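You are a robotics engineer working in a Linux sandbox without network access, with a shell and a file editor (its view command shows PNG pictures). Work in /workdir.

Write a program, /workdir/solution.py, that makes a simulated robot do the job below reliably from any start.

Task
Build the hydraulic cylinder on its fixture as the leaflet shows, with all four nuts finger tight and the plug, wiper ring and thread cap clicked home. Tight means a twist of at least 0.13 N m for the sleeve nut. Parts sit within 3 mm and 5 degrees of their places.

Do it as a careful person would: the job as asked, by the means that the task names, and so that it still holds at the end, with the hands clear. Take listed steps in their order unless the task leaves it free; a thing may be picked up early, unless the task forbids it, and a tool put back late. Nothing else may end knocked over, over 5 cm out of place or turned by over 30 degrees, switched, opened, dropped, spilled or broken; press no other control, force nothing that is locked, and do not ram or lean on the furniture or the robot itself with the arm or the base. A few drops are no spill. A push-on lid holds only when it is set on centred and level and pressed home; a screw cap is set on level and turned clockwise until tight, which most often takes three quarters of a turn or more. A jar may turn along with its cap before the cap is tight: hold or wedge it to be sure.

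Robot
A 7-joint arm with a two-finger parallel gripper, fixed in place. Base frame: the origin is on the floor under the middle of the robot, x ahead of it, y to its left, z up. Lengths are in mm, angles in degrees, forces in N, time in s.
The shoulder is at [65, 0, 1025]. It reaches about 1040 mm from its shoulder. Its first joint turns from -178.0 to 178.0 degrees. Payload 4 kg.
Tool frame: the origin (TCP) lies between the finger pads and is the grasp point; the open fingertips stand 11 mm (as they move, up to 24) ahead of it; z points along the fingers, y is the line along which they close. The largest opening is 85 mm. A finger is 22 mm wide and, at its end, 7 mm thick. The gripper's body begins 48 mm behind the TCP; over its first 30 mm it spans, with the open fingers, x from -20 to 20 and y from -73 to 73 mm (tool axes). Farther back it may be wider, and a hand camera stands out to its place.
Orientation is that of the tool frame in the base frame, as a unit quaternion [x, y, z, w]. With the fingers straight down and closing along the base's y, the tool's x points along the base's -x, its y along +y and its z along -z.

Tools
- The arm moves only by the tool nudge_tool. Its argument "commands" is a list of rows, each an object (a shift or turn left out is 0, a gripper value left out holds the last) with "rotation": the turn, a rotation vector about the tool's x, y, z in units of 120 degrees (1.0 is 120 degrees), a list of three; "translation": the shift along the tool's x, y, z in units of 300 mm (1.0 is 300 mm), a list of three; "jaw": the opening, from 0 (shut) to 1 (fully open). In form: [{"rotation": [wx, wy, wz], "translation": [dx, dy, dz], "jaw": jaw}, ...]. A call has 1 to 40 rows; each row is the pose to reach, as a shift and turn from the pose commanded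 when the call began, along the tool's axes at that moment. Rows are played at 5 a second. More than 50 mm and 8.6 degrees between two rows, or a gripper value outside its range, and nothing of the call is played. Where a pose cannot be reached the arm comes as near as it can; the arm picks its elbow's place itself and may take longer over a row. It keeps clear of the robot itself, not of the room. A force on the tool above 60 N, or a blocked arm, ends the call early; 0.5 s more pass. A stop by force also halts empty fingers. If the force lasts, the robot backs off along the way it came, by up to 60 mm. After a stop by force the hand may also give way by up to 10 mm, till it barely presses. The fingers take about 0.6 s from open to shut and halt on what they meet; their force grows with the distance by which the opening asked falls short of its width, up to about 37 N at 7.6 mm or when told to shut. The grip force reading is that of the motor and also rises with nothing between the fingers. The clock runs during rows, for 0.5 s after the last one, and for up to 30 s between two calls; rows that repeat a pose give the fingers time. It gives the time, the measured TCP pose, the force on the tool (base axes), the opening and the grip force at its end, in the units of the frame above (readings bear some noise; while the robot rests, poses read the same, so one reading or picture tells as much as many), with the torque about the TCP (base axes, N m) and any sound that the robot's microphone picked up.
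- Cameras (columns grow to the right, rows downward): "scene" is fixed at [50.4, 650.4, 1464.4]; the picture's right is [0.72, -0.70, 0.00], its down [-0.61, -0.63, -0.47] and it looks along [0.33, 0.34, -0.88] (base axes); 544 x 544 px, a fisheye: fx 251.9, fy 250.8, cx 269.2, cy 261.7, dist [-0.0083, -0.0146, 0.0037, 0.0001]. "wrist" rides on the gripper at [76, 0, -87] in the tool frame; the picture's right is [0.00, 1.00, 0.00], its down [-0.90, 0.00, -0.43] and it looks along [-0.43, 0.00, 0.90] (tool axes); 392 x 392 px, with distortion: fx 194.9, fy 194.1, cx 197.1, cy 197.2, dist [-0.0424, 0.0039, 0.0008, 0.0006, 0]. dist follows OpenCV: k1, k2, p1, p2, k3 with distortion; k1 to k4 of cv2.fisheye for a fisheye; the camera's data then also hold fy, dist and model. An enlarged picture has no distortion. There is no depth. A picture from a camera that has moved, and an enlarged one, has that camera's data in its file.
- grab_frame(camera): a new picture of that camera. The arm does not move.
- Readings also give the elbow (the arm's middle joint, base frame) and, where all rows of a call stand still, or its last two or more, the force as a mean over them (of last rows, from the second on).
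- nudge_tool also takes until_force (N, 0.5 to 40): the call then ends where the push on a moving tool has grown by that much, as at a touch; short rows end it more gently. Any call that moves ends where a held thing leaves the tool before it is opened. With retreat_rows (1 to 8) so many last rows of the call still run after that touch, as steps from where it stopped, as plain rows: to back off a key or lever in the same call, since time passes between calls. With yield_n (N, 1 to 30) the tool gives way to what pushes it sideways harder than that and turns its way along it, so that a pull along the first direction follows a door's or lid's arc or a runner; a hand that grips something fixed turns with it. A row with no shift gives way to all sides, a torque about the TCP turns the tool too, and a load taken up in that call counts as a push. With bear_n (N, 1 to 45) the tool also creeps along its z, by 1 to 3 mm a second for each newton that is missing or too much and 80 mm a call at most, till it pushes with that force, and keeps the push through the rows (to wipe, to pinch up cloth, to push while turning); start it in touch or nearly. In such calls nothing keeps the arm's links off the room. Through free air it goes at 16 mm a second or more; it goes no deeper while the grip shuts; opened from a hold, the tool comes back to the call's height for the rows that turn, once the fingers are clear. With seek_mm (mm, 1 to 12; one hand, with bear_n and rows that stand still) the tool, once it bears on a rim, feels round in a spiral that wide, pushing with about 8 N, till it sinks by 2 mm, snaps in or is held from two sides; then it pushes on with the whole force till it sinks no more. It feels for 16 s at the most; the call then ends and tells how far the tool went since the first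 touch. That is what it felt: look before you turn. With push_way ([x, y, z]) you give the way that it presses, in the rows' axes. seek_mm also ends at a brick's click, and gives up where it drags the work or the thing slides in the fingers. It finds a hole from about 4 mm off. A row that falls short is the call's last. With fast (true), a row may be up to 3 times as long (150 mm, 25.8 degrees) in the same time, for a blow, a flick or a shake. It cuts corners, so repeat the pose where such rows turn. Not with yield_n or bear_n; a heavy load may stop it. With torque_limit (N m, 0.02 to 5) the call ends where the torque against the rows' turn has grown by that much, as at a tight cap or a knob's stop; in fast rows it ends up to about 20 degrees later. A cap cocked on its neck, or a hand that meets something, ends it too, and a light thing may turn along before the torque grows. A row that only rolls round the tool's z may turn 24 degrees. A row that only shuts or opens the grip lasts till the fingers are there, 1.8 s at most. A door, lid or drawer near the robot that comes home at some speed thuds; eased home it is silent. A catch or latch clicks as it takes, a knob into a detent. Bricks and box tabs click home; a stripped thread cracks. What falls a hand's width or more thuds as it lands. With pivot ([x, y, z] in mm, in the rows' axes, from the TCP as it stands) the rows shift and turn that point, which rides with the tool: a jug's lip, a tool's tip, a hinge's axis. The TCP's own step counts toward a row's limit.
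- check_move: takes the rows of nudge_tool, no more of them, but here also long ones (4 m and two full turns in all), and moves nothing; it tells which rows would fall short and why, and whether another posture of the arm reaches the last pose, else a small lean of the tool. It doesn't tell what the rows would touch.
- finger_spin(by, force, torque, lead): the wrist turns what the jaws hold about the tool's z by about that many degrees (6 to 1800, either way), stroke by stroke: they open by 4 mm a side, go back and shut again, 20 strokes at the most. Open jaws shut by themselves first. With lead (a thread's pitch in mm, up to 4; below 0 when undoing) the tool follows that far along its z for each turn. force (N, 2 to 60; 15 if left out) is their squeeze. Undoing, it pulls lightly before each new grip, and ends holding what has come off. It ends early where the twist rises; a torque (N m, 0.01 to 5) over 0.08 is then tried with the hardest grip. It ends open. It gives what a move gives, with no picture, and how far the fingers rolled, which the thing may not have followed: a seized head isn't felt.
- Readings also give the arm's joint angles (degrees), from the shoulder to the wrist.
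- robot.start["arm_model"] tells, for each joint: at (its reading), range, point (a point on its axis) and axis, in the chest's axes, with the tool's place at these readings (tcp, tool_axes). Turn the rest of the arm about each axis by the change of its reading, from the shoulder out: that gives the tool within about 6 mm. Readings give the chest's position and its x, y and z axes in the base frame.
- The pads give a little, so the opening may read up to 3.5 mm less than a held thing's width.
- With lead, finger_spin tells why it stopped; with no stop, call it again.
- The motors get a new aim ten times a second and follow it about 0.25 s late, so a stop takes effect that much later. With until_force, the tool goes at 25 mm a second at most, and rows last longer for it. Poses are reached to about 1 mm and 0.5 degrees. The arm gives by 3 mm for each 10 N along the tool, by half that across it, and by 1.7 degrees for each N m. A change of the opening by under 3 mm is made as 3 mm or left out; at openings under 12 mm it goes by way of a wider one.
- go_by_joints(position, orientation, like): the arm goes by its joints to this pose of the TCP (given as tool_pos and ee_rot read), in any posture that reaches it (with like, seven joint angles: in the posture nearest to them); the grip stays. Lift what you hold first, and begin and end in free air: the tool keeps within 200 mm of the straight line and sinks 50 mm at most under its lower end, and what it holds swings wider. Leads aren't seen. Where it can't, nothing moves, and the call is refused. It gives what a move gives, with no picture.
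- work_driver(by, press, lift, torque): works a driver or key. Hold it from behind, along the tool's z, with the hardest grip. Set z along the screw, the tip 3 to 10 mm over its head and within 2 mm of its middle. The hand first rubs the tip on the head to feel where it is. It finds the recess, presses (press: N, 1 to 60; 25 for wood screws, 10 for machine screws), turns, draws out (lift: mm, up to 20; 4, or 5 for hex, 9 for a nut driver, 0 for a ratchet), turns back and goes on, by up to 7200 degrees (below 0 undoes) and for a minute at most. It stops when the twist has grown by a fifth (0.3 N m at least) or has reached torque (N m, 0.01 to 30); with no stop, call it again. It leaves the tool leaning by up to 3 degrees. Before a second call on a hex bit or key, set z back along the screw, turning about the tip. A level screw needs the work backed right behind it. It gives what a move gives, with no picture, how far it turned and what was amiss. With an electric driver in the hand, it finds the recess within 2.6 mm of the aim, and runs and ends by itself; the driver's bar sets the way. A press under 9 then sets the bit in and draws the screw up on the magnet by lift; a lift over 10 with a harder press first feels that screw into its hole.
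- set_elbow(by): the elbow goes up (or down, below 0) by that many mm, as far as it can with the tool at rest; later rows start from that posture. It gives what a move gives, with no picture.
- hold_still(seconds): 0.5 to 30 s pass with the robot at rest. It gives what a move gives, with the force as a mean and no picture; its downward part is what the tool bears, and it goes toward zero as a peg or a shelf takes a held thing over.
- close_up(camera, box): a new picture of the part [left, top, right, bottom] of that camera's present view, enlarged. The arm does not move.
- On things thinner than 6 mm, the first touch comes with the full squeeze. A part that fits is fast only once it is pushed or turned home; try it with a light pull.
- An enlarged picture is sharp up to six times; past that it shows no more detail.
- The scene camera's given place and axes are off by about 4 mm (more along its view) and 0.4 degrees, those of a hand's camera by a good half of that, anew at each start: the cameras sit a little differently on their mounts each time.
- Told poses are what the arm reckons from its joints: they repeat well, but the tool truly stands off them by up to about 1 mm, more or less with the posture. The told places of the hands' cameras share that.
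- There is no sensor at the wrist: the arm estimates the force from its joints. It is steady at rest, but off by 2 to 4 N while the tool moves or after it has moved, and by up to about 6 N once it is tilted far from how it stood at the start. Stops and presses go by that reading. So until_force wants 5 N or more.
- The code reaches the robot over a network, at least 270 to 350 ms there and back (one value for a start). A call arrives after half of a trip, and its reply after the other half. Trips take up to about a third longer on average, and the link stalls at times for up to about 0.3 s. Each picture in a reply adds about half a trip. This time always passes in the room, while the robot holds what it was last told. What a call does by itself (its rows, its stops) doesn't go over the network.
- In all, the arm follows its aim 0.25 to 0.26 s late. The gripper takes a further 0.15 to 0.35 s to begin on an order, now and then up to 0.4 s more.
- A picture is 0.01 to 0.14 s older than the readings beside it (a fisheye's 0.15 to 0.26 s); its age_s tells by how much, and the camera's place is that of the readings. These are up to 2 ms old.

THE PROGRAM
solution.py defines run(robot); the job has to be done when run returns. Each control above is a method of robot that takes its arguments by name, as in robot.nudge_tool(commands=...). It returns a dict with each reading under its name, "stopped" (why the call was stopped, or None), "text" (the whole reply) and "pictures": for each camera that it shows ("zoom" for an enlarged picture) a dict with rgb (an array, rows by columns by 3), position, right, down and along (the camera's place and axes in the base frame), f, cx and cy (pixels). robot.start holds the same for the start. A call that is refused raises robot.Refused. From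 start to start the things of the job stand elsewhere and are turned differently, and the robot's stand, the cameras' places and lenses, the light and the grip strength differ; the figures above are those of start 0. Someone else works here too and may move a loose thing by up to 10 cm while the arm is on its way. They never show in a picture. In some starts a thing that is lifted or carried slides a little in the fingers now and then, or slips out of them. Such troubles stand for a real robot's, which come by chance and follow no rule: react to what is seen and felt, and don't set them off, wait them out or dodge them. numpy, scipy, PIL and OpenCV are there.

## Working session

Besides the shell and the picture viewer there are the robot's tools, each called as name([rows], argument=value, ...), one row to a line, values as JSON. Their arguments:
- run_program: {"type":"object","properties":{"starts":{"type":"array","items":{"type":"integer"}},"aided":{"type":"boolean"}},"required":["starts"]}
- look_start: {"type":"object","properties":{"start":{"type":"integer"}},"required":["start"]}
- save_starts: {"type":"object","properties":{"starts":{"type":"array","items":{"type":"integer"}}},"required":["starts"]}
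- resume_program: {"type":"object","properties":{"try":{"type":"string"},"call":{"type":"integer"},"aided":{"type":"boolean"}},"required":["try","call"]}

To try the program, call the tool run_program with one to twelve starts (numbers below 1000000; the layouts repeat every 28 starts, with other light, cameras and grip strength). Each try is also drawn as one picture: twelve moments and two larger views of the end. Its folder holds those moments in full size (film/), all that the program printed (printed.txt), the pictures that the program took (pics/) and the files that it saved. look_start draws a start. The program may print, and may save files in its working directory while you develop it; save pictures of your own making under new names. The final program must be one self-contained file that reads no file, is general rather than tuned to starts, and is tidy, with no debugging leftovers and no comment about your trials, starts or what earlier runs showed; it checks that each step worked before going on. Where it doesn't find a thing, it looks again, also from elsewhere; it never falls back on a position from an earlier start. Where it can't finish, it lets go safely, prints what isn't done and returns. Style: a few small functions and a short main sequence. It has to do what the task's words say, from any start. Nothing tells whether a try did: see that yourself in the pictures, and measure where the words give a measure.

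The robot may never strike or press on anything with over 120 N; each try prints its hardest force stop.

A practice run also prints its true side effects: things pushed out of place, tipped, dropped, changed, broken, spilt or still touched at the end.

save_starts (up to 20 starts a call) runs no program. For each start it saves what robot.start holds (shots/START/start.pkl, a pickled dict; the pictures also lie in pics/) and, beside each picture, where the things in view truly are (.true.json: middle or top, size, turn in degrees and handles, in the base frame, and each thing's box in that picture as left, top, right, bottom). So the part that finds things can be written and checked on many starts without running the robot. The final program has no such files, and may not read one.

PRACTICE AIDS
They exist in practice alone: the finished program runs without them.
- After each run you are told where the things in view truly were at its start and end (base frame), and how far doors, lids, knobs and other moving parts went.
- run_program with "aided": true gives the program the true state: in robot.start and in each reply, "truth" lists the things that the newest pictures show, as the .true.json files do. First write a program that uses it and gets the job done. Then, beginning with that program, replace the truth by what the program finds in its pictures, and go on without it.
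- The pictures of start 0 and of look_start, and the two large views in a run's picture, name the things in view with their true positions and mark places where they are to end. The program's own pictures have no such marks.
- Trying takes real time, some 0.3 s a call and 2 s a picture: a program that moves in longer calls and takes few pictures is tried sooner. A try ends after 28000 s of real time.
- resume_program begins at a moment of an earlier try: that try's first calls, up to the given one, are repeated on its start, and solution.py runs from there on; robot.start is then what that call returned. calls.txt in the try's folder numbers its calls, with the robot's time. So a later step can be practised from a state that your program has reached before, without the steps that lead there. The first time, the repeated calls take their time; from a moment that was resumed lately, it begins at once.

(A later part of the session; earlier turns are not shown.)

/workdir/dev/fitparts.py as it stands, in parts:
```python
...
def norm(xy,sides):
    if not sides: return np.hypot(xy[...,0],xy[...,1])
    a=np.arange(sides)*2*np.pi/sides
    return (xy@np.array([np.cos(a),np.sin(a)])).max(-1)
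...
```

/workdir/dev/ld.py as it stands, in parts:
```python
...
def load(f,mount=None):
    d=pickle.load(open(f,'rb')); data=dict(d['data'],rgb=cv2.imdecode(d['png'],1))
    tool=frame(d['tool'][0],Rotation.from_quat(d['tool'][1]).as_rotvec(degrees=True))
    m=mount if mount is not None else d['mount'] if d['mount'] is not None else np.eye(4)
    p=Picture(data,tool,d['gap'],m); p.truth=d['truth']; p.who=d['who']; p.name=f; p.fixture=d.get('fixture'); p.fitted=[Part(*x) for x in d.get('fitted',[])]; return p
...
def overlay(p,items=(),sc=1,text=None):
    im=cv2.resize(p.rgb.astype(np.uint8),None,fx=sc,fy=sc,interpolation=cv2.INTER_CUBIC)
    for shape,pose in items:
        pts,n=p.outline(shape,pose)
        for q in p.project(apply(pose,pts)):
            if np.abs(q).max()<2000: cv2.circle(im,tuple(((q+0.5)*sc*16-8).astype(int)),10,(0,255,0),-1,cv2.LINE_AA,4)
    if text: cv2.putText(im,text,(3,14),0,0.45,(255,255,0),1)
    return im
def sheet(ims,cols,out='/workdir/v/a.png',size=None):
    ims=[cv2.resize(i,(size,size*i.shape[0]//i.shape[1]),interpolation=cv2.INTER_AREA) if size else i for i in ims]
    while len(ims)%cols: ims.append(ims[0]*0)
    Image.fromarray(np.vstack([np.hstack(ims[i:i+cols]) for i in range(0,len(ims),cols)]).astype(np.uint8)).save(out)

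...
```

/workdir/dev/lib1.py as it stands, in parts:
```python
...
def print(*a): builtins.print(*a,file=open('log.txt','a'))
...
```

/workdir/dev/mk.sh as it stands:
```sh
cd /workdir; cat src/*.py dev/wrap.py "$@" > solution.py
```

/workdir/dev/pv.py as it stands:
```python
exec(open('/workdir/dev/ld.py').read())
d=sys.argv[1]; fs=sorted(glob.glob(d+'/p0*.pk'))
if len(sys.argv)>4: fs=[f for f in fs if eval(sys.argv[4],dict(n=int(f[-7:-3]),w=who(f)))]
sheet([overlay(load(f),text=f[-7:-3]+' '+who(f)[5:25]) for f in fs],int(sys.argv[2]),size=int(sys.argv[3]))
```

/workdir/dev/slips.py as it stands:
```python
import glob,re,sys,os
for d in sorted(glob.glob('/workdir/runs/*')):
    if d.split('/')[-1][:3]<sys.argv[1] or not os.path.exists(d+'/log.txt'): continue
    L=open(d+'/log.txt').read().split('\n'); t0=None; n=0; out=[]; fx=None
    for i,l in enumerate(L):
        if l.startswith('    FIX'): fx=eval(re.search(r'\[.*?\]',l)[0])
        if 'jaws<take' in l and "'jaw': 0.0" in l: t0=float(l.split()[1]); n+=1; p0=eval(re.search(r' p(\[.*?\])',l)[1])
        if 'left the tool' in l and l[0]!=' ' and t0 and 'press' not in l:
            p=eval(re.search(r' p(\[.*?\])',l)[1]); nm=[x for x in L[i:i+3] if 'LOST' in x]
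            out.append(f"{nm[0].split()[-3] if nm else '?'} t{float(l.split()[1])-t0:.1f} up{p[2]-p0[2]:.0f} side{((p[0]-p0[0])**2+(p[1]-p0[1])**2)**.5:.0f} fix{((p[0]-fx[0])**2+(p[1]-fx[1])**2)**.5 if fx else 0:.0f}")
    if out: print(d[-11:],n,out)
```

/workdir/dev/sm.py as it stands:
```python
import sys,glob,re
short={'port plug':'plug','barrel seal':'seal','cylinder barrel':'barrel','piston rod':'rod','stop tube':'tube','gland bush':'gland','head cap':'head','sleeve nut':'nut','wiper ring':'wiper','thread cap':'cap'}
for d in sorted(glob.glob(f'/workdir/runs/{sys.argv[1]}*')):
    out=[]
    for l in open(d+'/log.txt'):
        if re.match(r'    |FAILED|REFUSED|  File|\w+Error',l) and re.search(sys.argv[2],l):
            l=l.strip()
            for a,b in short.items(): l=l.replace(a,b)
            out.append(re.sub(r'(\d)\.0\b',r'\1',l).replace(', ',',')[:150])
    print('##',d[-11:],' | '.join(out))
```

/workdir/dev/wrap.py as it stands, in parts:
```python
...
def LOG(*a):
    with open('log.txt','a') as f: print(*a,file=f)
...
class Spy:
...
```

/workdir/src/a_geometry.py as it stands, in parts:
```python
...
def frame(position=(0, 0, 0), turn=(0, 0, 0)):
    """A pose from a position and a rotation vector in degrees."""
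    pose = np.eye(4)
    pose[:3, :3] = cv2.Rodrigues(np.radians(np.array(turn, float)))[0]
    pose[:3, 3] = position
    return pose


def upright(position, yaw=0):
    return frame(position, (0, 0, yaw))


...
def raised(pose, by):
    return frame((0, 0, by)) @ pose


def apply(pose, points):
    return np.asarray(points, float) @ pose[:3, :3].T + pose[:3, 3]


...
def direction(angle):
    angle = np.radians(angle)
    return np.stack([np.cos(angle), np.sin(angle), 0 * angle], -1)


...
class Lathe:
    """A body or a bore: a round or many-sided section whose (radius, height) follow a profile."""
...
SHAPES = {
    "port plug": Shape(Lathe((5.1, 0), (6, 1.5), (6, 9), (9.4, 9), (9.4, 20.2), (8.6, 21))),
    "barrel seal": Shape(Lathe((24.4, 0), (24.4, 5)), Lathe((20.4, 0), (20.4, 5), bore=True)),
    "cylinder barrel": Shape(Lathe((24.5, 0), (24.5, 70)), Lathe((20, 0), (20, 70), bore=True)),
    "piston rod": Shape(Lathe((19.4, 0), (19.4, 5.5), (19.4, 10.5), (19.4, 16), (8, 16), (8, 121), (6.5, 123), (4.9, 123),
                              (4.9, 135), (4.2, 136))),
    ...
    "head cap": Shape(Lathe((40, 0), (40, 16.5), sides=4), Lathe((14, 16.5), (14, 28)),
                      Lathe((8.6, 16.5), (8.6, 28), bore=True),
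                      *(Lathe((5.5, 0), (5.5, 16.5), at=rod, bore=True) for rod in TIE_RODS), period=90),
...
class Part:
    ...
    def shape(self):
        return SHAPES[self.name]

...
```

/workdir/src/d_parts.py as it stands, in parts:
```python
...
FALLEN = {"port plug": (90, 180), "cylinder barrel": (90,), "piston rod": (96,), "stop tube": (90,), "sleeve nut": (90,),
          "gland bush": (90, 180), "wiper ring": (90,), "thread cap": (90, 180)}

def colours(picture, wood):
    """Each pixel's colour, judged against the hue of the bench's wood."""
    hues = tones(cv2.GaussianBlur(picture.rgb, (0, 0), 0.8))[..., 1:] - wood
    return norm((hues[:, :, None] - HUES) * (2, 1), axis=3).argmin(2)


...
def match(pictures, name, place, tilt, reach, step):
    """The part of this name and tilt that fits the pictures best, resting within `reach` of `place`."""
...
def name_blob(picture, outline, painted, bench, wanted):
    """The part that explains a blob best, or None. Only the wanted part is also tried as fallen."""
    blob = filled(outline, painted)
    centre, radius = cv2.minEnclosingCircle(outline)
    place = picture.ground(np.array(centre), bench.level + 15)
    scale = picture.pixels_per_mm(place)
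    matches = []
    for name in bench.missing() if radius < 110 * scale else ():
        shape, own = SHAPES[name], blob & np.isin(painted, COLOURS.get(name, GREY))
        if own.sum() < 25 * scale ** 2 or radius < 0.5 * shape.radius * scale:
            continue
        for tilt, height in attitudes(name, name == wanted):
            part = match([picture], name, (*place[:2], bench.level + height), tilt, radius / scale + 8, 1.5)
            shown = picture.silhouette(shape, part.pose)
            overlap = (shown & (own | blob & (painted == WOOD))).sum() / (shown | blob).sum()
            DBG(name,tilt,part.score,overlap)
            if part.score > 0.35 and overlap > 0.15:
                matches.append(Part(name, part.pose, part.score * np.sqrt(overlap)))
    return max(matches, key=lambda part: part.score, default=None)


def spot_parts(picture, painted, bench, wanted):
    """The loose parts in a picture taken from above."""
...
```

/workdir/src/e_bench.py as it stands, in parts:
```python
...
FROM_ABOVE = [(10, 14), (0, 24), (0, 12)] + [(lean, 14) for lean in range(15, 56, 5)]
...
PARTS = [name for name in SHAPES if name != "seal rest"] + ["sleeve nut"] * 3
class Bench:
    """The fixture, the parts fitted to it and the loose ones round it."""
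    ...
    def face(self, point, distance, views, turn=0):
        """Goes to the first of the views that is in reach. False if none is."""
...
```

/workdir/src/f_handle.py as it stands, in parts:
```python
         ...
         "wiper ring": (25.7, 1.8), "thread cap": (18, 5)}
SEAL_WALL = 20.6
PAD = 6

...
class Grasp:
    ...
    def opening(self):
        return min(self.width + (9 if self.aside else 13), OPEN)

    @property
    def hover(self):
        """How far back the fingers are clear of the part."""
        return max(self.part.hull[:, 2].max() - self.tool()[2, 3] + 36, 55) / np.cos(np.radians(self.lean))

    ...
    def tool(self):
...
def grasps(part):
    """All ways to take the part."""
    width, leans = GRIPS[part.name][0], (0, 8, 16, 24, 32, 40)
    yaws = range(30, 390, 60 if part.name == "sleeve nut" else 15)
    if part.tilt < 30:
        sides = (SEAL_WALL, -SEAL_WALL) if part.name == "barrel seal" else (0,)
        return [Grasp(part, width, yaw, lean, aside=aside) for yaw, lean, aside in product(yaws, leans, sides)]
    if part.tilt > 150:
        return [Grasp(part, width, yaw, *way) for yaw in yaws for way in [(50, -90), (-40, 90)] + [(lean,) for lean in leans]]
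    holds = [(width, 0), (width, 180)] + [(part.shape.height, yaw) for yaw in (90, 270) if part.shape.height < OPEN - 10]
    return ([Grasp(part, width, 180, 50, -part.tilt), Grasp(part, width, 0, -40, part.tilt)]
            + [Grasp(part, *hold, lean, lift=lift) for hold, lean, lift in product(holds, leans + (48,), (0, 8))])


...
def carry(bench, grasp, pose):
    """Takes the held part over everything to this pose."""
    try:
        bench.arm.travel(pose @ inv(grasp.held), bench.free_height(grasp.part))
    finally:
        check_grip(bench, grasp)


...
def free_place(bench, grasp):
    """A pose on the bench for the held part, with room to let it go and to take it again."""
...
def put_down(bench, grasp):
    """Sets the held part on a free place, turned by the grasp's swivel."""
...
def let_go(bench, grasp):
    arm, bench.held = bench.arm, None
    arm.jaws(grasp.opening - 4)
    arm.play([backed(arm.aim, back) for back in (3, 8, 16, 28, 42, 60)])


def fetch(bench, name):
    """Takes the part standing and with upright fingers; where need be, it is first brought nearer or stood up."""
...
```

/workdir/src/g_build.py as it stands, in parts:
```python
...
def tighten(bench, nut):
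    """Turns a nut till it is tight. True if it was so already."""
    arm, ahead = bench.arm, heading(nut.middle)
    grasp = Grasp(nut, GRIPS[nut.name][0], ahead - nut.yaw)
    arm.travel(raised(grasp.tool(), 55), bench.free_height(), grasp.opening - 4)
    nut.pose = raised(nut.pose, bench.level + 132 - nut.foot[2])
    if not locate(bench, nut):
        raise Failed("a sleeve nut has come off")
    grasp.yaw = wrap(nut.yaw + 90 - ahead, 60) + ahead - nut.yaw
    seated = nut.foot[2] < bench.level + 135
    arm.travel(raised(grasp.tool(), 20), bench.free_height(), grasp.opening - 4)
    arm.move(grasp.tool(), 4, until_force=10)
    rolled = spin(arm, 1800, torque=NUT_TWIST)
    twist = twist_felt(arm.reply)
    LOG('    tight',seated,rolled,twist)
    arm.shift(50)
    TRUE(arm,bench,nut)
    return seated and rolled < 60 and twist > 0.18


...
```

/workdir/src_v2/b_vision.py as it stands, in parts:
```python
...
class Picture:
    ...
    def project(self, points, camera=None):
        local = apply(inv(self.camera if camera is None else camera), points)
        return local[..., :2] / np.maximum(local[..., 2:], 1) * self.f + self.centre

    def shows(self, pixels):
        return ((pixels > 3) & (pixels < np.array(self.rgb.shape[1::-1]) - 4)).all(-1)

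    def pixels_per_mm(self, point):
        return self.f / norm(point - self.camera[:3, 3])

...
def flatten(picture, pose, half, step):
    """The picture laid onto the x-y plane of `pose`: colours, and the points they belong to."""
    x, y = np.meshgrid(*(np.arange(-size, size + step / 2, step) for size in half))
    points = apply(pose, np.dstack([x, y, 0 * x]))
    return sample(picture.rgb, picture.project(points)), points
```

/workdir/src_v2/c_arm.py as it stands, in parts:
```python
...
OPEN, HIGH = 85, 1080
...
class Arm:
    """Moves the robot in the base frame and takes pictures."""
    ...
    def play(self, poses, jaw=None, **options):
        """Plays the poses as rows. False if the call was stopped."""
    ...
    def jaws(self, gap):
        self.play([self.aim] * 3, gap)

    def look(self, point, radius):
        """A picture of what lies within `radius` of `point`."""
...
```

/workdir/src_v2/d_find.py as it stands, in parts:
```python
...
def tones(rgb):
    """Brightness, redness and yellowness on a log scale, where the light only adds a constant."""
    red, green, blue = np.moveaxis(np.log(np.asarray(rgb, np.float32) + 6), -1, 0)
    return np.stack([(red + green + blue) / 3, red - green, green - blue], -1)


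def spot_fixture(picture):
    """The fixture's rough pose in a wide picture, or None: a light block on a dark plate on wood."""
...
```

View /workdir/v/a.png

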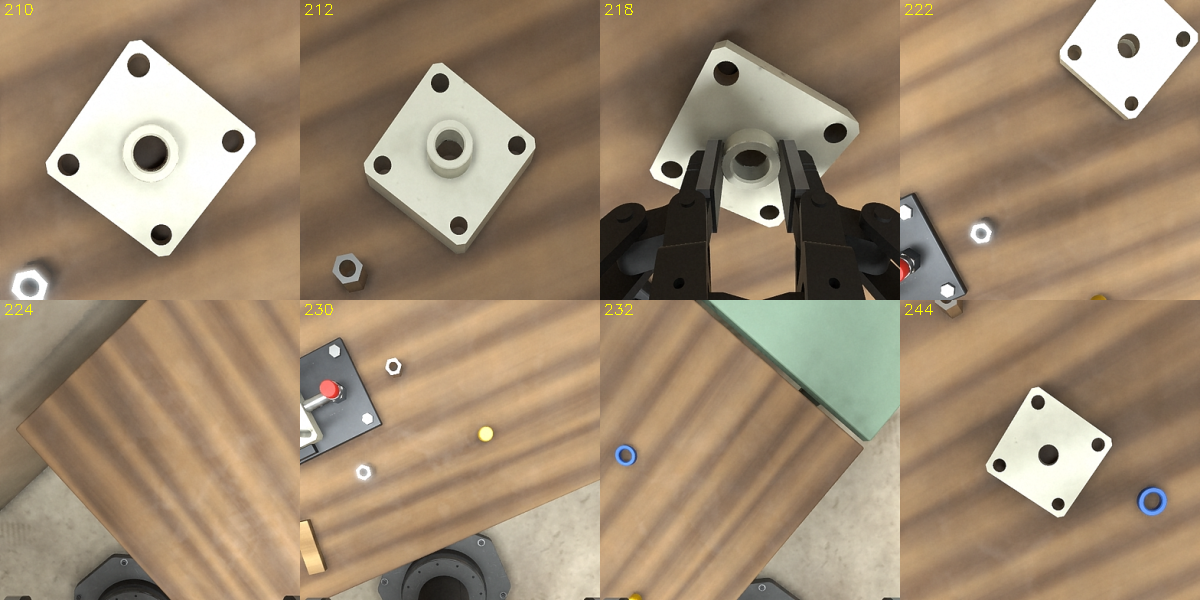

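```bash
cd /workdir && python3 dev/slips.py 000 | cut -c1-260; python3 dev/sm.py 031_start7[012] 'measured|plan|sight|FALSE|DROPPED|FAIL' | cut -c1-3500
```

```text
023_start29 16 ['the t4.8 up196 side127 fix70', 'nut t2.4 up61 side0 fix266']
023_start30 6 ['the t4.1 up192 side1 fix123']
024_start32 4 ['the t6.4 up154 side369 fix305']
024_start34 4 ['rod t2.7 up61 side1 fix371']
024_start43 4 ['plug t2.4 up51 side1 fix352']
024_start44 4 ['bush t2.2 up38 side0 fix237']
026_start49 16 ['rod t10.5 up160 side392 fix376', 'cap t3.0 up60 side0 fix209']
027_start56 6 ['tube t8.7 up11 side134 fix192']
028_start57 20 ['barrel t2.8 up61 side0 fix268', 'bush t2.6 up58 side2 fix151']
028_start59 24 ['rod t2.8 up61 side0 fix306', 'bush t5.3 up200 side130 fix262', 'nut t2.8 up60 side0 fix323', 'nut t2.5 up55 side2 fix294']
029_start59 22 ['plug t2.7 up61 side0 fix202']
031_start69 8 ['bush t4.6 up170 side38 fix153']
031_start71 8 ['rod t2.6 up51 side0 fix203', 'rod t2.7 up58 side2 fix205']
031_start75 9 ['rod t2.8 up60 side0 fix197']
## 031_start70 measured barrel [(0,0.92),(90,0.33)] true (0,[1,0.5,-0.4]) at [-321,-50,35] | plan barrel 0 turn -6 lean 8 0 w 48.6 0 r 710 6.5 | sight barrel [-0.6,0,-0] 0.83 | measured barrel [(0,0.92),(90,0.3)] true (0,[0.7,0.4,-0.3]) at [-180,-58,35] | plan barrel 0 turn 2 lean 0 0 w 48.6 0 r 628 12 | sight barrel [-0.7,0.1,-0] 0.81 | DROPPED barrel [-0,-0,166] -> [([-489,85,25],90)] | measured barrel [(0,0.1),(90,0.52)] true (90,[1.2,1.2,-0.8]) at [-489,87,24] | FAILED barrel there is no room to take the barrel | measured rod [(0,0.83),(96,0.14)] true (0,[0.8,0.1,-0.4]) at [-191,73,68] | plan rod 0 turn -7 lean 16 0 w 15.8 0 r 752 6.1 | sight rod [-0.8,-0.1,-0] 0.92 | measured rod [(0,0.79),(96,0.11)] true (0,[0.9,0.6,-0.3]) at [-180,-59,68] | plan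 rod 0 turn 3 lean 0 0 w 15.8 0 r 627 12 | sight rod [-0.3,-0.3,-0] 0.68 | DROPPED rod [-75,-17,162] -> [([-234,-66,14],96)] | FALSE rod 0 0.16 | measured rod [(0,0.16),(96,0.73)] true (96,[0.5,0.3,-0.5]) at [-234,-66,14] | plan rod 96 turn 74 lean 0 0 w 15.8 0 r 648 6.3 | sight rod [-0.7,-0.1,-0] 0.65 | measured rod [(0,0.26),(96,0.73)] true (96,[1.1,-0.1,0.5]) at [-183,-56,14] | plan rod 96 turn -87 lean 50 -96 w 15.8 0 r 631 11.1 | sight rod [-0.6,1.1,0] 0.61 | measured rod [(0,0.82),(96,0.1)] true (0,[1.3,0.6,-0.3]) at [-179,-60,68] | plan rod 0 turn 4 lean 0 0 w 15.8 0 r 626 12 | sight rod [-0.6,-0.2,-0] 0.7 | measured gland [(0,0.63),(90,0.16),(180,0.21)] true (0,[1.3,-0.2,-0.8]) at [-108,154,8] | plan gland 0 turn -6 lean 16 0 w 48.8 0 r 800 6.1 | sight gland [-1.2,0.2,-0] 0.79 | measured gland [(0,0.61),(90,0.12),(180,0.24)] true (0,[0.8,-0.3,-0.8]) at [181,-60,9] | plan gland 0 turn -6 lean 0 0 w 48.8 0 r 563 11.9 | sight gland [-0.3,0.1,0] 0.8 | DROPPED gland [-1,1,167] -> [([-17,-123,9],0)] | measured gland [(0,0.63),(90,0.14),(180,0.24)] true (0,[0.8,-0.3,-0.8]) at [-16,-123,9] | plan gland 0 turn 64 lean 0 0 w 48.8 0 r 510 7.3 | sight gland [-0.2,0.3,-0] 0.7 | measured head [(0,0.87)] true (0,[1.6,-0.7,-0.3]) at [448,-42,14] | plan head 0 turn 1 lean 0 0 w 28 0 r 671 12 | sight head [-0.9,0.4,-0] 0.87 | DROPPED head [161,22,191] -> [([230,25,14],0)] | measured head [(0,0.85)] true (0,[1.1,-0.8,-0.3]) at [232,26,14] | plan head 0 turn 6 lean 0 0 w 28 0 r 656 11.9 | sight head [-0.3,0.4,-0] 0.84
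## 031_start71 measured barrel [(0,0.82),(90,0.26)] true (0,[-0.6,-1,-1]) at [27,102,35] | plan barrel 0 turn -53 lean 8 0 w 48.6 0 r 730 2.3 | sight barrel [-2.7,3.6,-0] 0.06 | FAILED barrel the barrel is not where it was | measured rod [(0,0.77),(96,0.26)] true (0,[0.5,-0.4,-0.9]) at [-274,-90,68] | plan rod 0 turn -2 lean 0 0 w 15.8 0 r 678 12 | sight rod [0.1,0.2,-0] 0.72 | DROPPED rod [-1,-1,163] -> [([-192,-42,15],96)] | measured rod [(0,0.17),(96,0.62)] true (96,[-0.7,-0.4,-1.1]) at [-192,-43,14] | plan rod 96 turn -110 lean 16 0 w 15.8 8 r 670 -12.9 | sight rod [-0.2,0.7,-0] 0.53 | measured rod [(0,0.16),(96,0.62)] true (96,[-0.9,-0.4,-1.1]) at [-197,-44,14] | plan rod 96 turn -113 lean 8 0 w 15.8 8 r 671 -14.9 | sight rod [0.2,0.2,-0] 0.47 | measured rod [(0,0.2),(96,0.64)] true (96,[-0.4,-0.5,-1.1]) at [-218,-54,14] | plan rod 96 turn 56 lean 0 0 w 15.8 0 r 675 3.8 | sight rod [0.2,0.1,-0] 0.54 | measured rod [(0,0.2),(96,0.63)] true (96,[-0.9,-0.4,-1.1]) at [60,-154,14] | plan rod 96 turn 88 lean -40 96 w 15.8 0 r 472 11.1 | sight rod [-2.9,2.1,-0] 0.53 | FALSE seal 0 0.55 | FALSE rod 96 0.27 | measured rod [(0,0.74),(96,0.09)] true (0,[0,-0.7,-0.9]) at [61,-150,68] | plan rod 0 turn 2 lean 0 0 w 15.8 0 r 476 12 | sight rod [-0,-0,-0] 0.68 | measured head [(0,0.72)] true (0,[0,-0.9,-1]) at [261,42,14] | plan head 0 turn 0 lean 0 0 w 28 0 r 668 12 | sight head [-0.2,0.3,0] 0.74 | DROPPED head [-0,0,190] -> [([-73,-177,15],180)] | FALSE nut 0 0.37 | FAILED head the head was not found | measured gland [(0,0.66),(90,0.15),(180,0.23)] true (0,[-0.7,-0.8,-1.5]) at [-61,-109,8] | plan gland 0 turn 4 lean 0 0 w 48.8 0 r 551 12 | sight gland [0,0,-0] 0.79 | DROPPED gland [-18,-27,166] -> [([224,-464,-685],180)] | FALSE gland 90 0.27 | FALSE gland 90 0.35 | FALSE gland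 90 0.39 | FAILED gland the gland was not found
## 031_start72 measured nut [(0,0.62),(90,0.3)] true (0,[-0,-1.3,-0.3]) at [273,-33,10] | plan nut 0 turn 59 lean 0 0 w 17 0 r 562 11.4 | sight nut [0.1,0.1,0] 0.89 | DROPPED nut [29,30,162] -> [([72,27,20],0)] | measured nut [(0,0.75),(90,0.16)] true (0,[-0.2,0.1,-0.3]) at [282,73,10] | plan nut 0 turn 22 lean 0 0 w 17 0 r 666 11.8 | sight nut [-0.1,-0.4,-0] 0.85 | measured wiper [(0,0.62),(90,0.27)] true (0,[0.7,-0.1,-0.3]) at [72,-145,5] | plan wiper 0 turn -4 lean 0 0 w 25.7 0 r 424 12 | sight wiper [0.2,0.1,0] 0.65 | DROPPED wiper [21,-36,164] -> [] | FAILED wiper the wiper was not found | FALSE seal 0 0.57 | measured rod [(0,0.78),(96,0.19)] true (0,[-0.2,-0,-0.3]) at [-252,-48,68] | plan rod 0 turn 4 lean 0 0 w 15.8 0 r 628 12 | sight rod [0.3,-0.2,-0] 0.72 | DROPPED rod [-108,-7,163] -> [([-144,88,14],96)] | FALSE rod 0 0.14 | FALSE rod 0 0.25 | FAILED rod the rod was not found | measured barrel [(0,0.88),(90,0.18)] true None at [-289,63,35] | plan barrel 0 turn -3 lean 8 0 w 48.6 0 r 741 6.6 | sight barrel [0.3,-0,-0] 0.83 | measured barrel [(0,0.83),(90,0.33)] true (0,[0,-0.3,-0.3]) at [0,-149,35] | plan barrel 0 turn 3 lean 0 0 w 48.6 0 r 431 12 | sight barrel [2.5,5.1,-0] 0.12 | FAILED barrel the barrel is not where it was
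```

```bash
cd /workdir && grep -nE 'DROPPED|FAILED|FALSE|close_' runs/031_start72/log.txt | awk '{print $1,$2,$3,$4,$5}' | cut -c1-70 | sed -n '/DROPPED rod\|DROPPED piston/,/FAILED/p' | head -12; grep -n 'DROPPED' runs/031_start72/log.txt | cut -c1-60
```

```text
202: DROPPED piston rod [-108.0,
204:182 close_up look<inspect<find<fetch {'camera': 'wrist',
206:184 close_up look<inspect<find<fetch {'camera': 'wrist',
208:186 close_up look<inspect<survey<find<fetch {'camera': 'wrist',
210:188 close_up look<inspect<survey<find<fetch {'camera': 'wrist',
212:190 close_up look<inspect<survey<find<fetch {'camera': 'wrist',
215:193 close_up look<inspect<survey<find<fetch {'camera': 'wrist',
218:196 close_up look<inspect<survey<find<fetch {'camera': 'wrist',
220:198 close_up look<inspect<survey<find<fetch {'camera': 'wrist',
221: FALSE piston rod 0
223:200 close_up look<inspect<find<fetch {'camera': 'wrist',
226:203 close_up look<inspect<find<fetch {'camera': 'wrist',
57:    DROPPED sleeve nut [29.0, 30.0, 162.0] -> [([72.0, 27
98:    DROPPED wiper ring [21.0, -36.0, 164.0] -> []
202:    DROPPED piston rod [-108.0, -7.0, 163.0] -> [([-144.
```

```bash
cd /workdir && python3 dev/pv.py runs/031_start72 4 300 'n in (180,182,184,193,196,198,200,203)'; cat dev/ld.py | head -3 >/dev/null; grep -n -B1 'DROPPED' runs/031_start*/log.txt | grep close_ | awk '{print $1}' | tr '\n' ' '
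```

```text
runs/031_start69/log.txt-55-49 runs/031_start69/log.txt-157-138 runs/031_start69/log.txt-247-205 runs/031_start69/log.txt-307-251 runs/031_start70/log.txt-74-64 runs/031_start70/log.txt-140-120 runs/031_start70/log.txt-244-202 runs/031_start70/log.txt-287-236 runs/031_start71/log.txt-69-59 runs/031_start71/log.txt-217-180 runs/031_start71/log.txt-305-262 runs/031_start72/log.txt-56-50 runs/031_start72/log.txt-97-82 runs/031_start72/log.txt-201-180 runs/031_start73/log.txt-57-51 runs/031_start73/log.txt-136-117 runs/031_start73/log.txt-178-150 runs/031_start73/log.txt-255-212 runs/031_start74/log.txt-55-49 runs/031_start74/log.txt-137-114 runs/031_start74/log.txt-176-144 runs/031_start74/log.txt-218-177 runs/031_start75/log.txt-58-51 runs/031_start75/log.txt-148-134 runs/031_start75/log.txt-209-186 runs/031_start75/log.txt-293-265 runs/031_start76/log.txt-55-49 runs/031_start76/log.txt-180-152 runs/031_start76/log.txt-236-197 runs/031_start76/log.txt-345-296 
```

View /workdir/v/a.png

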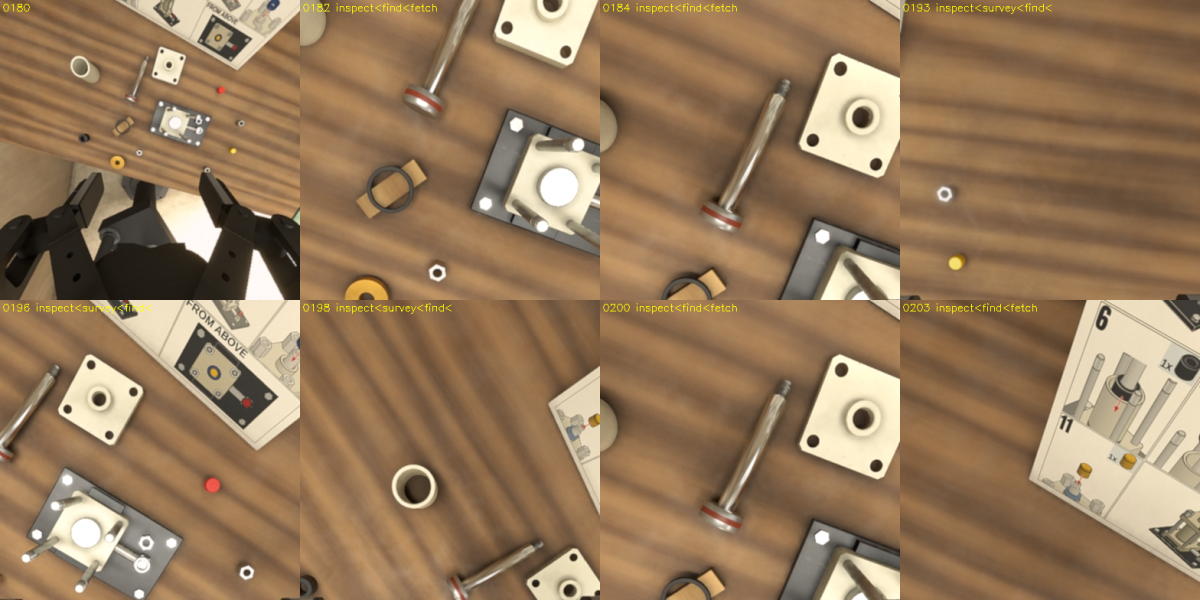

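```bash
cd /workdir && export OMP_NUM_THREADS=1 OPENBLAS_NUM_THREADS=1 && cat > dev/t40.py <<'EOF'
exec(open('/workdir/dev/ld.py').read())
import time
class B:
    fitted=[]
    def missing(s): return list(dict.fromkeys(PARTS))
def bench_of(d):
    for f in sorted(glob.glob(d+'/p0*.pk'))[:5]:
        p=load(f); pose=spot_fixture(p)
        if pose is not None:
            rgb, points = flatten(p, pose, (250, 150), 5)
            b=B(); b.wood=np.median(tones(rgb[p.shows(p.project(points))]), 0)[1:]; return b
if __name__=='__main__':
    d=sys.argv[1]; b=bench_of(d); ims=[]
    def DBG(*a):
        if a[0]==sys.argv[2]: print('   ',a[0],a[1],round(a[2],2),round(a[3],2))
    for n in sys.argv[3:]:
        p=load(f'{d}/p{int(n):04d}.pk'); b.fixture=p.fixture; b.level=p.fixture[2,3]; b.fitted=p.fitted
        painted=colours(p,b.wood); t=time.time(); found=spot_parts(p,painted,b,sys.argv[2])
        print(n,[(q.name,round(q.tilt),round(q.score,2)) for q in found],round(time.time()-t,1))
        ims+= [overlay(p,[(q.shape,q.pose) for q in found]),np.array([(120,80,40),(200,200,200),(255,0,0),(255,255,0),(0,0,255)],np.uint8)[painted]]
    sheet(ims,4,size=300)
EOF
python3 dev/t40.py runs/031_start72 'piston rod' 184 200
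```

```text
    piston rod 0 0.22 0.27
    piston rod 96 0.38 0.16
    piston rod 0 0.27 0.0
    piston rod 96 0.36 0.08
    piston rod 0 0.45 0.59
    piston rod 96 0.06 0.03
    piston rod 0 0.47 0.21
    piston rod 96 0.47 0.1
    piston rod 0 0.21 0.09
    piston rod 96 0.17 0.07
    piston rod 0 0.27 0.05
    piston rod 96 0.12 0.02
184 [('head cap', 0, np.float64(0.88))] 14.1
    piston rod 0 0.25 0.27
    piston rod 96 0.29 0.11
    piston rod 0 0.25 0.0
    piston rod 96 0.34 0.07
    piston rod 0 0.45 0.62
    piston rod 96 0.05 0.06
    piston rod 0 0.52 0.22
    piston rod 96 0.44 0.08
    piston rod 0 0.09 0.03
    piston rod 96 0.09 0.03
200 [('head cap', 0, np.float64(0.88))] 13.2
```

View /workdir/v/a.png

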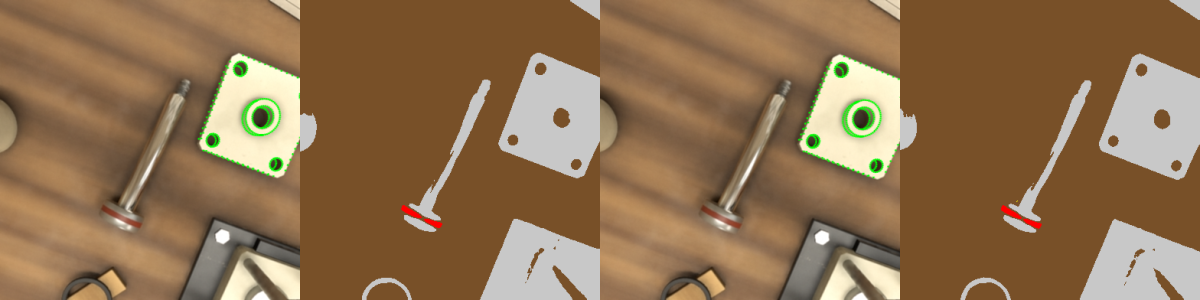

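```bash
cd /workdir && export OMP_NUM_THREADS=1 OPENBLAS_NUM_THREADS=1 && nproc && cp -r src src_v3 && cat > dev/t41.py <<'EOF'
# recall of fallen parts over all saved inspect pictures
__name__='x'
exec(open('/workdir/dev/t40.py').read())
from multiprocessing import Pool
for extra in sys.argv[2:]: exec(open(extra).read())
def cases():
    out=[]
    for d in sorted(glob.glob('/workdir/runs/0[23]*')):
        per={}
        for f in sorted(glob.glob(d+'/p0*.pk')):
            x=pickle.load(open(f,'rb'))
            if 'inspect' not in x['who'] or not x['truth'] or x.get('fixture') is None: continue
            for t in x['truth']:
                if t['name'] in FALLEN or t['name']=='head cap':
                    sym=t['name'] in('sleeve nut','stop tube','wiper ring','cylinder barrel')
                    if t['tilt']>30 and not(sym and t['tilt']>150) and 740<t['centre'][2]<790:
                        p=load(f); px=p.project(np.array(t['centre'],float)); m=0.8*SHAPES[t['name']].size*p.pixels_per_mm(np.array(t['centre']))
                        if (px>m).all() and (px<392-m).all():
                            per.setdefault((t['name'],tuple(np.round(np.array(t['centre'])/10))),[]).append((d,f,t['name'],t['tilt'],list(t['centre'])))
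        for v in per.values(): out+=v[:4]
    return out
BS={}
def one(c):
    d,f,name,tilt,centre=c
    if d not in BS: BS[d]=bench_of(d)
    b=BS[d]
    if b is None: return None
    p=load(f); b.fixture=p.fixture; b.level=p.fixture[2,3]; b.fitted=p.fitted
    found=spot_parts(p,colours(p,b.wood),b,name)
    near=[q for q in found if norm(q.middle-centre)<25]
    ok=[q for q in near if q.name==name]
    return name,tilt,f[14:],(round(ok[0].tilt),round(float(ok[0].score),2)) if ok else None,[(q.name,round(float(q.score),2)) for q in near if q.name!=name]
if not os.path.exists('/workdir/dev/fallen.pk'): pickle.dump(cases(),open('/workdir/dev/fallen.pk','wb'))
cs=[c for c in pickle.load(open('/workdir/dev/fallen.pk','rb')) if re.search(sys.argv[1],c[2])]
import __main__; one.__module__='__main__'; __main__.one=one
with Pool(os.cpu_count()) as P: R=[r for r in P.map(one,cs,1) if r]
for name in sorted({r[0] for r in R}):
    rs=[r for r in R if r[0]==name]
    print(name,sum(r[3] is not None for r in rs),'/',len(rs),'scores',sorted(r[3][1] for r in rs if r[3])[:8],'wrong tilt',sum(r[3] is not None and abs(r[3][0]-r[1])>30 for r in rs),'missed',[(r[1],r[2],r[4]) for r in rs if r[3] is None][:8])
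EOF
time timeout 570 python3 dev/t41.py 'rod|barrel|gland'
```

```text
1
cylinder barrel 24 / 24 scores [0.39, 0.49, 0.59, 0.68, 0.77, 0.79, 0.83, 0.87] wrong tilt 0 missed []
piston rod 32 / 43 scores [0.27, 0.27, 0.28, 0.3, 0.31, 0.32, 0.33, 0.35] wrong tilt 0 missed [(99, '024_start32/p0056.pk', []), (99, '024_start32/p0058.pk', []), (96, '024_start35/p0061.pk', []), (96, '024_start37/p0063.pk', []), (96, '024_start46/p0063.pk', []), (118, '031_start69/p0142.pk', []), (118, '031_start69/p0207.pk', []), (96, '031_start72/p0184.pk', [])]
real	4m43.338s
user	8m35.735s
sys	0m5.260s
```

```bash
cd /workdir && export OMP_NUM_THREADS=1 OPENBLAS_NUM_THREADS=1 && python3 - <<'EOF'
import re
def sub(f,a,b):
    s=open(f).read(); assert s.count(a)==1,(f,a,s.count(a)); open(f,'w').write(s.replace(a,b))
sub('src/a_geometry.py','Lathe((8.6, 16.5), (8.6, 28), bore=True),','Lathe((8.6, 0), (8.6, 16.5), (8.6, 28), bore=True),')
sub('src/d_parts.py','"gland bush": (90, 180), "wiper ring"','"gland bush": (90, 180), "head cap": (90, 180), "wiper ring"')
sub('src/d_parts.py','''            part = match([picture], name, (*place[:2], bench.level + height), tilt, radius / scale + 8, 1.5)
''','''            reach = abs(radius / scale - shape.size) + 16 if tilt else radius / scale + 8
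            part = match([picture], name, (*place[:2], bench.level + height), tilt, reach, 1.5)
''')
sub('src/f_handle.py','''        return min(self.width + (9 if self.aside else 13), OPEN)
''','''        return min(self.width + (9 if self.aside else 13), OPEN)

    @property
    def release(self):
        return min(self.width + (5 if self.aside else 9), OPEN)
''')
sub('src/f_handle.py','arm.jaws(grasp.opening - 4)','arm.jaws(grasp.release)')
s=open('src/g_build.py').read().replace('grasp.opening - 4','grasp.release'); open('src/g_build.py','w').write(s)
sub('src/f_handle.py','''    if part.tilt > 150:
        return [Grasp''','''    if part.name == "head cap":
        width, yaws = HEAD_WIDTH, range(0, 360, 90)
    if part.tilt > 150:
        return [Grasp''')
sub('src/f_handle.py','SEAL_WALL = 20.6\n','SEAL_WALL, HEAD_WIDTH = 20.6, 80\n')
EOF
time timeout 570 python3 dev/t41.py 'rod|head'
```

```text
head cap 12 / 12 scores [0.59, 0.59, 0.6, 0.63, 0.64, 0.65, 0.7, 0.7] wrong tilt 0 missed []
piston rod 39 / 43 scores [0.27, 0.27, 0.28, 0.29, 0.3, 0.31, 0.32, 0.33] wrong tilt 0 missed [(99, '024_start32/p0056.pk', []), (96, '024_start46/p0063.pk', []), (118, '031_start69/p0142.pk', []), (118, '031_start69/p0207.pk', [])]
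real	4m18.237s
user	7m54.010s
sys	0m4.096s
```

```bash
cd /workdir && cat > dev/e20.py <<'EOF'
def run(robot):
    global SPY
    SPY=Spy(robot)
    try:
        bench=Bench(Arm(SPY)); arm=bench.arm; name='head cap'
        rng=np.random.default_rng(int(bench.fixture[0,3]*1000)); flips=0
        def get():
            for _ in range(5):
                try: return fetch(bench,name)
                except Lost as e: LOG('    LOST',name,e); bench.held=None
        g=get()
        for i in range(5):
            place=free_place(bench,g); carry(bench,g,raised(place,170))
            side=direction(rng.uniform(0,360))
            arm.play([frame(side*k*8)@arm.aim@frame(turn=(0,k*rng.uniform(3,8),0)) for k in (1,2,3)],jaw=g.opening+20); bench.held=None
            p=(arm.tool@g.held)[:3,3]; bench.loose.append(Part(name,upright((*p[:2],bench.level)),2))
            bench.face(np.array([*p[:2],bench.level]),470,FROM_ABOVE); arm.look(np.array([*p[:2],bench.level]),600)
            ts=[t for t in SPY._last if t['name']==name]
            LOG('    DROPPED',name,apply(inv(bench.fixture),p).round().tolist(),'->',[(apply(inv(bench.fixture),t['centre']).round().tolist(),t['tilt']) for t in ts])
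            g=get(); LOG('    RECOVERED'); flips+=ts[0]['tilt']>30
            if flips==2: break
        put_down(bench,g)
    except Exception: LOG('FAILED CRASH',_tb.format_exc()); print('CRASH')
EOF
sh dev/mk.sh dev/aid.py dev/e20.py
```

```text
(no output)
```

run_program(starts=[77,78,79,80], aided=true)

```text
start 77: the program ran to its end; ended at 155 s after 65 calls; force stops 0; side effects: cy head is still touched; picture: runs/033_start77/film.png
truly, at the start (base frame, mm): cylinder barrel middle [389.0, 493.0, 775.0], turned 68.0 degrees; piston rod middle [644.0, 434.0, 808.0], turned 88.0 degrees; stop tube middle [359.0, 314.0, 751.0], turned -148.0 degrees; gland bush middle [436.0, 737.0, 749.0], turned 32.0 degrees; head cap middle [418.0, 151.0, 754.0], turned -20.0 degrees; sleeve nut middle [325.0, 387.0, 750.0], turned 126.0 degrees; sleeve nut middle [667.0, 50.0, 750.0], turned -2.0 degrees; sleeve nut middle [611.0, 371.0, 750.0], turned 23.0 degrees; wiper ring middle [369.0, 2.0, 745.0], turned -166.0 degrees; port plug middle [580.0, 261.0, 750.0], turned 28.0 degrees; thread cap middle [601.0, 220.0, 749.0], turned 94.0 degrees
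truly, at the end (base frame, mm): cylinder barrel middle [389.0, 493.0, 775.0], turned 68.0 degrees; piston rod middle [644.0, 434.0, 808.0], turned 88.0 degrees; stop tube middle [359.0, 314.0, 751.0], turned -148.0 degrees; gland bush middle [436.0, 737.0, 749.0], turned 32.0 degrees; head cap middle [509.0, 80.0, 924.0], turned -35.0 degrees; sleeve nut middle [325.0, 387.0, 750.0], turned 126.0 degrees; sleeve nut middle [667.0, 50.0, 750.0], turned -2.0 degrees; sleeve nut middle [611.0, 371.0, 750.0], turned 23.0 degrees; wiper ring middle [369.0, 2.0, 745.0], turned -166.0 degrees; port plug middle [580.0, 261.0, 750.0], turned 28.0 degrees; thread cap middle [601.0, 220.0, 749.0], turned 94.0 degrees; cylinder leaflet middle [798.0, 331.0, 873.0], turned -85.0 degrees
CRASH

start 78: the program ran to its end; ended at 417 s after 182 calls; force stops 0; side effects: cy head was dropped, not set down; picture: runs/033_start78/film.png
truly, at the start (base frame, mm): barrel seal middle [261.0, 460.0, 754.0], turned -22.0 degrees; cylinder barrel middle [440.0, 568.0, 775.0], turned -36.0 degrees; piston rod middle [606.0, 513.0, 808.0], turned -8.0 degrees; stop tube middle [370.0, 419.0, 751.0], turned -90.0 degrees; gland bush middle [362.0, 711.0, 749.0], turned 10.0 degrees; head cap middle [865.0, 197.0, 754.0], turned -28.0 degrees; sleeve nut middle [423.0, 229.0, 750.0], turned 64.0 degrees; sleeve nut middle [479.0, 334.0, 750.0], turned 112.0 degrees; sleeve nut middle [498.0, 163.0, 750.0], turned 131.0 degrees; wiper ring middle [662.0, 297.0, 745.0], turned -84.0 degrees; port plug middle [488.0, 287.0, 750.0], turned -160.0 degrees; thread cap middle [594.0, 327.0, 749.0], turned -38.0 degrees; seal rest middle [261.0, 460.0, 746.0], turned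 -22.0 degrees
truly, at the end (base frame, mm): barrel seal middle [261.0, 460.0, 754.0], turned -22.0 degrees; cylinder barrel middle [440.0, 568.0, 775.0], turned -36.0 degrees; piston rod middle [606.0, 513.0, 808.0], turned -8.0 degrees; stop tube middle [370.0, 419.0, 751.0], turned -90.0 degrees; gland bush middle [362.0, 711.0, 749.0], turned 10.0 degrees; head cap middle [601.0, 205.0, 754.0], turned -159.0 degrees; sleeve nut middle [650.0, 402.0, 750.0], turned -39.0 degrees; sleeve nut middle [479.0, 334.0, 750.0], turned 112.0 degrees; sleeve nut middle [498.0, 163.0, 750.0], turned 131.0 degrees; wiper ring middle [662.0, 297.0, 745.0], turned -84.0 degrees; port plug middle [488.0, 287.0, 750.0], turned -160.0 degrees; thread cap middle [594.0, 327.0, 749.0], turned -38.0 degrees; cylinder leaflet middle [734.0, 628.0, 873.0], turned -46.0 degrees; seal rest middle [261.0, 460.0, 746.0], turned -22.0 degrees

start 79: the program ran to its end; ended at 139 s after 63 calls; force stops 0; side effects: cy head is still touched; picture: runs/033_start79/film.png
truly, at the start (base frame, mm): barrel seal middle [168.0, 477.0, 754.0], turned -21.0 degrees; cylinder barrel middle [428.0, 637.0, 775.0], turned 39.0 degrees; piston rod middle [232.0, 750.0, 808.0], turned 132.0 degrees; stop tube middle [111.0, 797.0, 751.0], turned 166.0 degrees; gland bush middle [293.0, 672.0, 749.0], turned 51.0 degrees; head cap middle [511.0, 332.0, 754.0], turned 49.0 degrees; sleeve nut middle [365.0, 603.0, 750.0], turned 101.0 degrees; sleeve nut middle [444.0, 266.0, 750.0], turned 133.0 degrees; sleeve nut middle [284.0, 414.0, 750.0], turned -106.0 degrees; wiper ring middle [387.0, 316.0, 745.0], turned -172.0 degrees; port plug middle [303.0, 467.0,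 750.0], turned -161.0 degrees; seal rest middle [168.0, 477.0, 746.0], turned -21.0 degrees
truly, at the end (base frame, mm): barrel seal middle [168.0, 477.0, 754.0], turned -21.0 degrees; cylinder barrel middle [428.0, 637.0, 775.0], turned 39.0 degrees; piston rod middle [232.0, 750.0, 808.0], turned 132.0 degrees; stop tube middle [111.0, 797.0, 751.0], turned 166.0 degrees; gland bush middle [293.0, 672.0, 749.0], turned 51.0 degrees; head cap middle [502.0, 361.0, 924.0], turned 39.0 degrees; sleeve nut middle [365.0, 603.0, 750.0], turned 101.0 degrees; sleeve nut middle [444.0, 266.0, 750.0], turned 133.0 degrees; sleeve nut middle [284.0, 414.0, 750.0], turned -106.0 degrees; sleeve nut middle [573.0, 472.0, 750.0], turned 139.0 degrees; port plug middle [303.0, 467.0, 750.0], turned -161.0 degrees; thread cap middle [590.0, 298.0, 749.0], turned 158.0 degrees; seal rest middle [168.0, 477.0, 746.0], turned -21.0 degrees
CRASH

start 80: the program ran to its end; ended at 149 s after 63 calls; force stops 0; side effects: cy head is still touched; picture: runs/033_start80/film.png
truly, at the start (base frame, mm): barrel seal middle [427.0, 464.0, 754.0], turned -109.0 degrees; cylinder barrel middle [542.0, 467.0, 775.0], turned -132.0 degrees; piston rod middle [533.0, 576.0, 808.0], turned 146.0 degrees; stop tube middle [331.0, 302.0, 751.0], turned -2.0 degrees; gland bush middle [712.0, 423.0, 749.0], turned 108.0 degrees; head cap middle [373.0, 213.0, 754.0], turned -164.0 degrees; sleeve nut middle [713.0, 21.0, 750.0], turned 80.0 degrees; sleeve nut middle [400.0, 2.0, 750.0], turned -45.0 degrees; sleeve nut middle [498.0, 131.0, 750.0], turned 114.0 degrees; sleeve nut middle [615.0, 236.0, 750.0], turned -68.0 degrees; wiper ring middle [481.0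, 68.0, 745.0], turned -31.0 degrees; port plug middle [544.0, -13.0, 750.0], turned -72.0 degrees; thread cap middle [456.0, -15.0, 749.0], turned -8.0 degrees
truly, at the end (base frame, mm): barrel seal middle [427.0, 464.0, 754.0], turned -109.0 degrees; cylinder barrel middle [542.0, 467.0, 775.0], turned -132.0 degrees; piston rod middle [533.0, 576.0, 808.0], turned 146.0 degrees; stop tube middle [331.0, 302.0, 751.0], turned -2.0 degrees; gland bush middle [712.0, 423.0, 749.0], turned 108.0 degrees; head cap middle [629.0, 99.0, 924.0], turned 175.0 degrees; sleeve nut middle [713.0, 21.0, 750.0], turned 80.0 degrees; sleeve nut middle [400.0, 2.0, 750.0], turned -45.0 degrees; sleeve nut middle [498.0, 131.0, 750.0], turned 114.0 degrees; sleeve nut middle [615.0, 236.0, 750.0], turned -68.0 degrees; wiper ring middle [481.0, 68.0, 745.0], turned -31.0 degrees; cylinder leaflet middle [867.0, 209.0, 873.0], turned -92.0 degrees
CRASH
```

```bash
cd /workdir && python3 dev/sm.py 033 'DROPPED|RECOV|FAIL|LOST|SHORT|measured|plan|put|Error' | cut -c1-2600
```

```text
## 033_start77 measured head [(0,0.77),(90,0.15),(180,0.3)] true (0,[0.5,-0.4,-0.6]) at [259,-91,14] | plan head 0 turn 2 lean 0 0 w 28 0 r 389 12 | DROPPED head [351,-0,171] -> [([333,6,15],0)] | measured head [(0,0.8),(90,0.12),(180,0.31)] true (0,[0.1,-0.7,-0.6]) at [333,6,14] | plan head 0 turn 1 lean 0 0 w 28 0 r 462 12 | RECOVERED | FAILED CRASH Traceback (most recent call last):
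## 033_start78 measured head [(0,0.83),(90,0.13),(180,0.37)] true (0,[0.2,-0.6,-0.5]) at [433,91,14] | plan head 0 turn 4 lean 24 0 w 28 0 r 829 5.8 | put [1.1,-0.8,0.1] 0 | measured head [(0,0.77),(90,0.17),(180,0.32)] true (0,[0.6,-0.4,-0.6]) at [242,-89,14] | plan head 0 turn 0 lean 0 0 w 28 0 r 580 12 | DROPPED head [239,-103,172] -> [([251,-96,15],0)] | measured head [(0,0.75),(90,0.12),(180,0.31)] true (0,[0,-0.3,-0.5]) at [252,-96,14] | plan head 0 turn -5 lean 0 0 w 28 0 r 578 11.9 | RECOVERED | DROPPED head [256,-99,172] -> [([257,-122,15],0)] | measured head [(0,0.81),(90,0.12),(180,0.31)] true (0,[-0.2,0.1,-0.5]) at [257,-123,14] | plan head 0 turn -7 lean 0 0 w 28 0 r 556 11.9 | RECOVERED | DROPPED head [222,-97,170] -> [([231,-81,15],0)] | measured head [(0,0.75),(90,0.14),(180,0.29)] true (0,[0.6,-0,-0.5]) at [231,-80,14] | plan head 0 turn -7 lean 0 0 w 28 0 r 584 11.9 | LOST head the head slipped out | measured head [(0,0.77),(90,0.1),(180,0.3)] true (0,[0.1,-0.2,-0.6]) at [232,-80,14] | plan head 0 turn -7 lean 0 0 w 28 0 r 584 11.9 | RECOVERED | DROPPED head [221,-72,171] -> [([239,-81,15],0)] | measured head [(0,0.77),(90,0.09),(180,0.3)] true (0,[0.1,-0.7,-0.6]) at [239,-82,14] | plan head 0 turn -1 lean 0 0 w 28 0 r 586 12 | RECOVERED | DROPPED head [255,-63,171] -> [([287,-45,15],180)] | measured head [(0,0.23),(90,0.09),(180,0.89)] true (180,[0.1,-0.4,-0.5]) at [287,-45,14] | plan head 180 turn 88 lean 50 -90 w 80 0 r 639 11.1 | put [-0,-0.1,0.7] 90 | measured head [(0,0.07),(90,0.86),(180,0.08)] true (90,[-0,-0.7,-0.5]) at [212,-90,40] | plan head 90 turn -60 lean 50 -90 w 80 0 r 568 11.4 | put [0.4,0.8,-0.4] 0 | measured head [(0,0.77),(90,0.08),(180,0.33)] true (0,[-0.1,0.2,-0.5]) at [241,-89,14] | plan head 0 turn 0 lean 0 0 w 28 0 r 579 12 | RECOVERED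 | put [0,0.2,-0] 0
## 033_start79 measured head [(0,0.82),(90,0.18),(180,0.36)] true (0,[-0.8,0.3,-1]) at [236,-14,14] | plan head 0 turn -3 lean 0 0 w 28 0 r 560 12 | DROPPED head [230,25,171] -> [([212,24,15],0)] | measured head [(0,0.84),(90,0.18),(180,0.35)] true (0,[-0.4,0.2,-1.1]) at [212,24,14] | plan head 0 turn 5 lean 0 0 w 28 0 r 594 12 | RECOVERED | FAILED CRASH Traceback (most recent call last):
## 033_start80 measured head [(0,0.68),(90,0.17),(180,0.29)] true (0,[0.8,-1.2,-0.5]) at [98,-136,14] | plan head 0 turn -3 lean 0 0 w 28 0 r 379 12 | DROPPED head [212,107,172] -> [([211,116,15],0)] | measured head [(0,0.64),(90,0.15),(180,0.26)] true (0,[0.8,-0.6,-0.5]) at [211,116,14] | plan head 0 turn 2 lean 0 0 w 28 0 r 574 12 | RECOVERED | FAILED CRASH Traceback (most recent call last):
```

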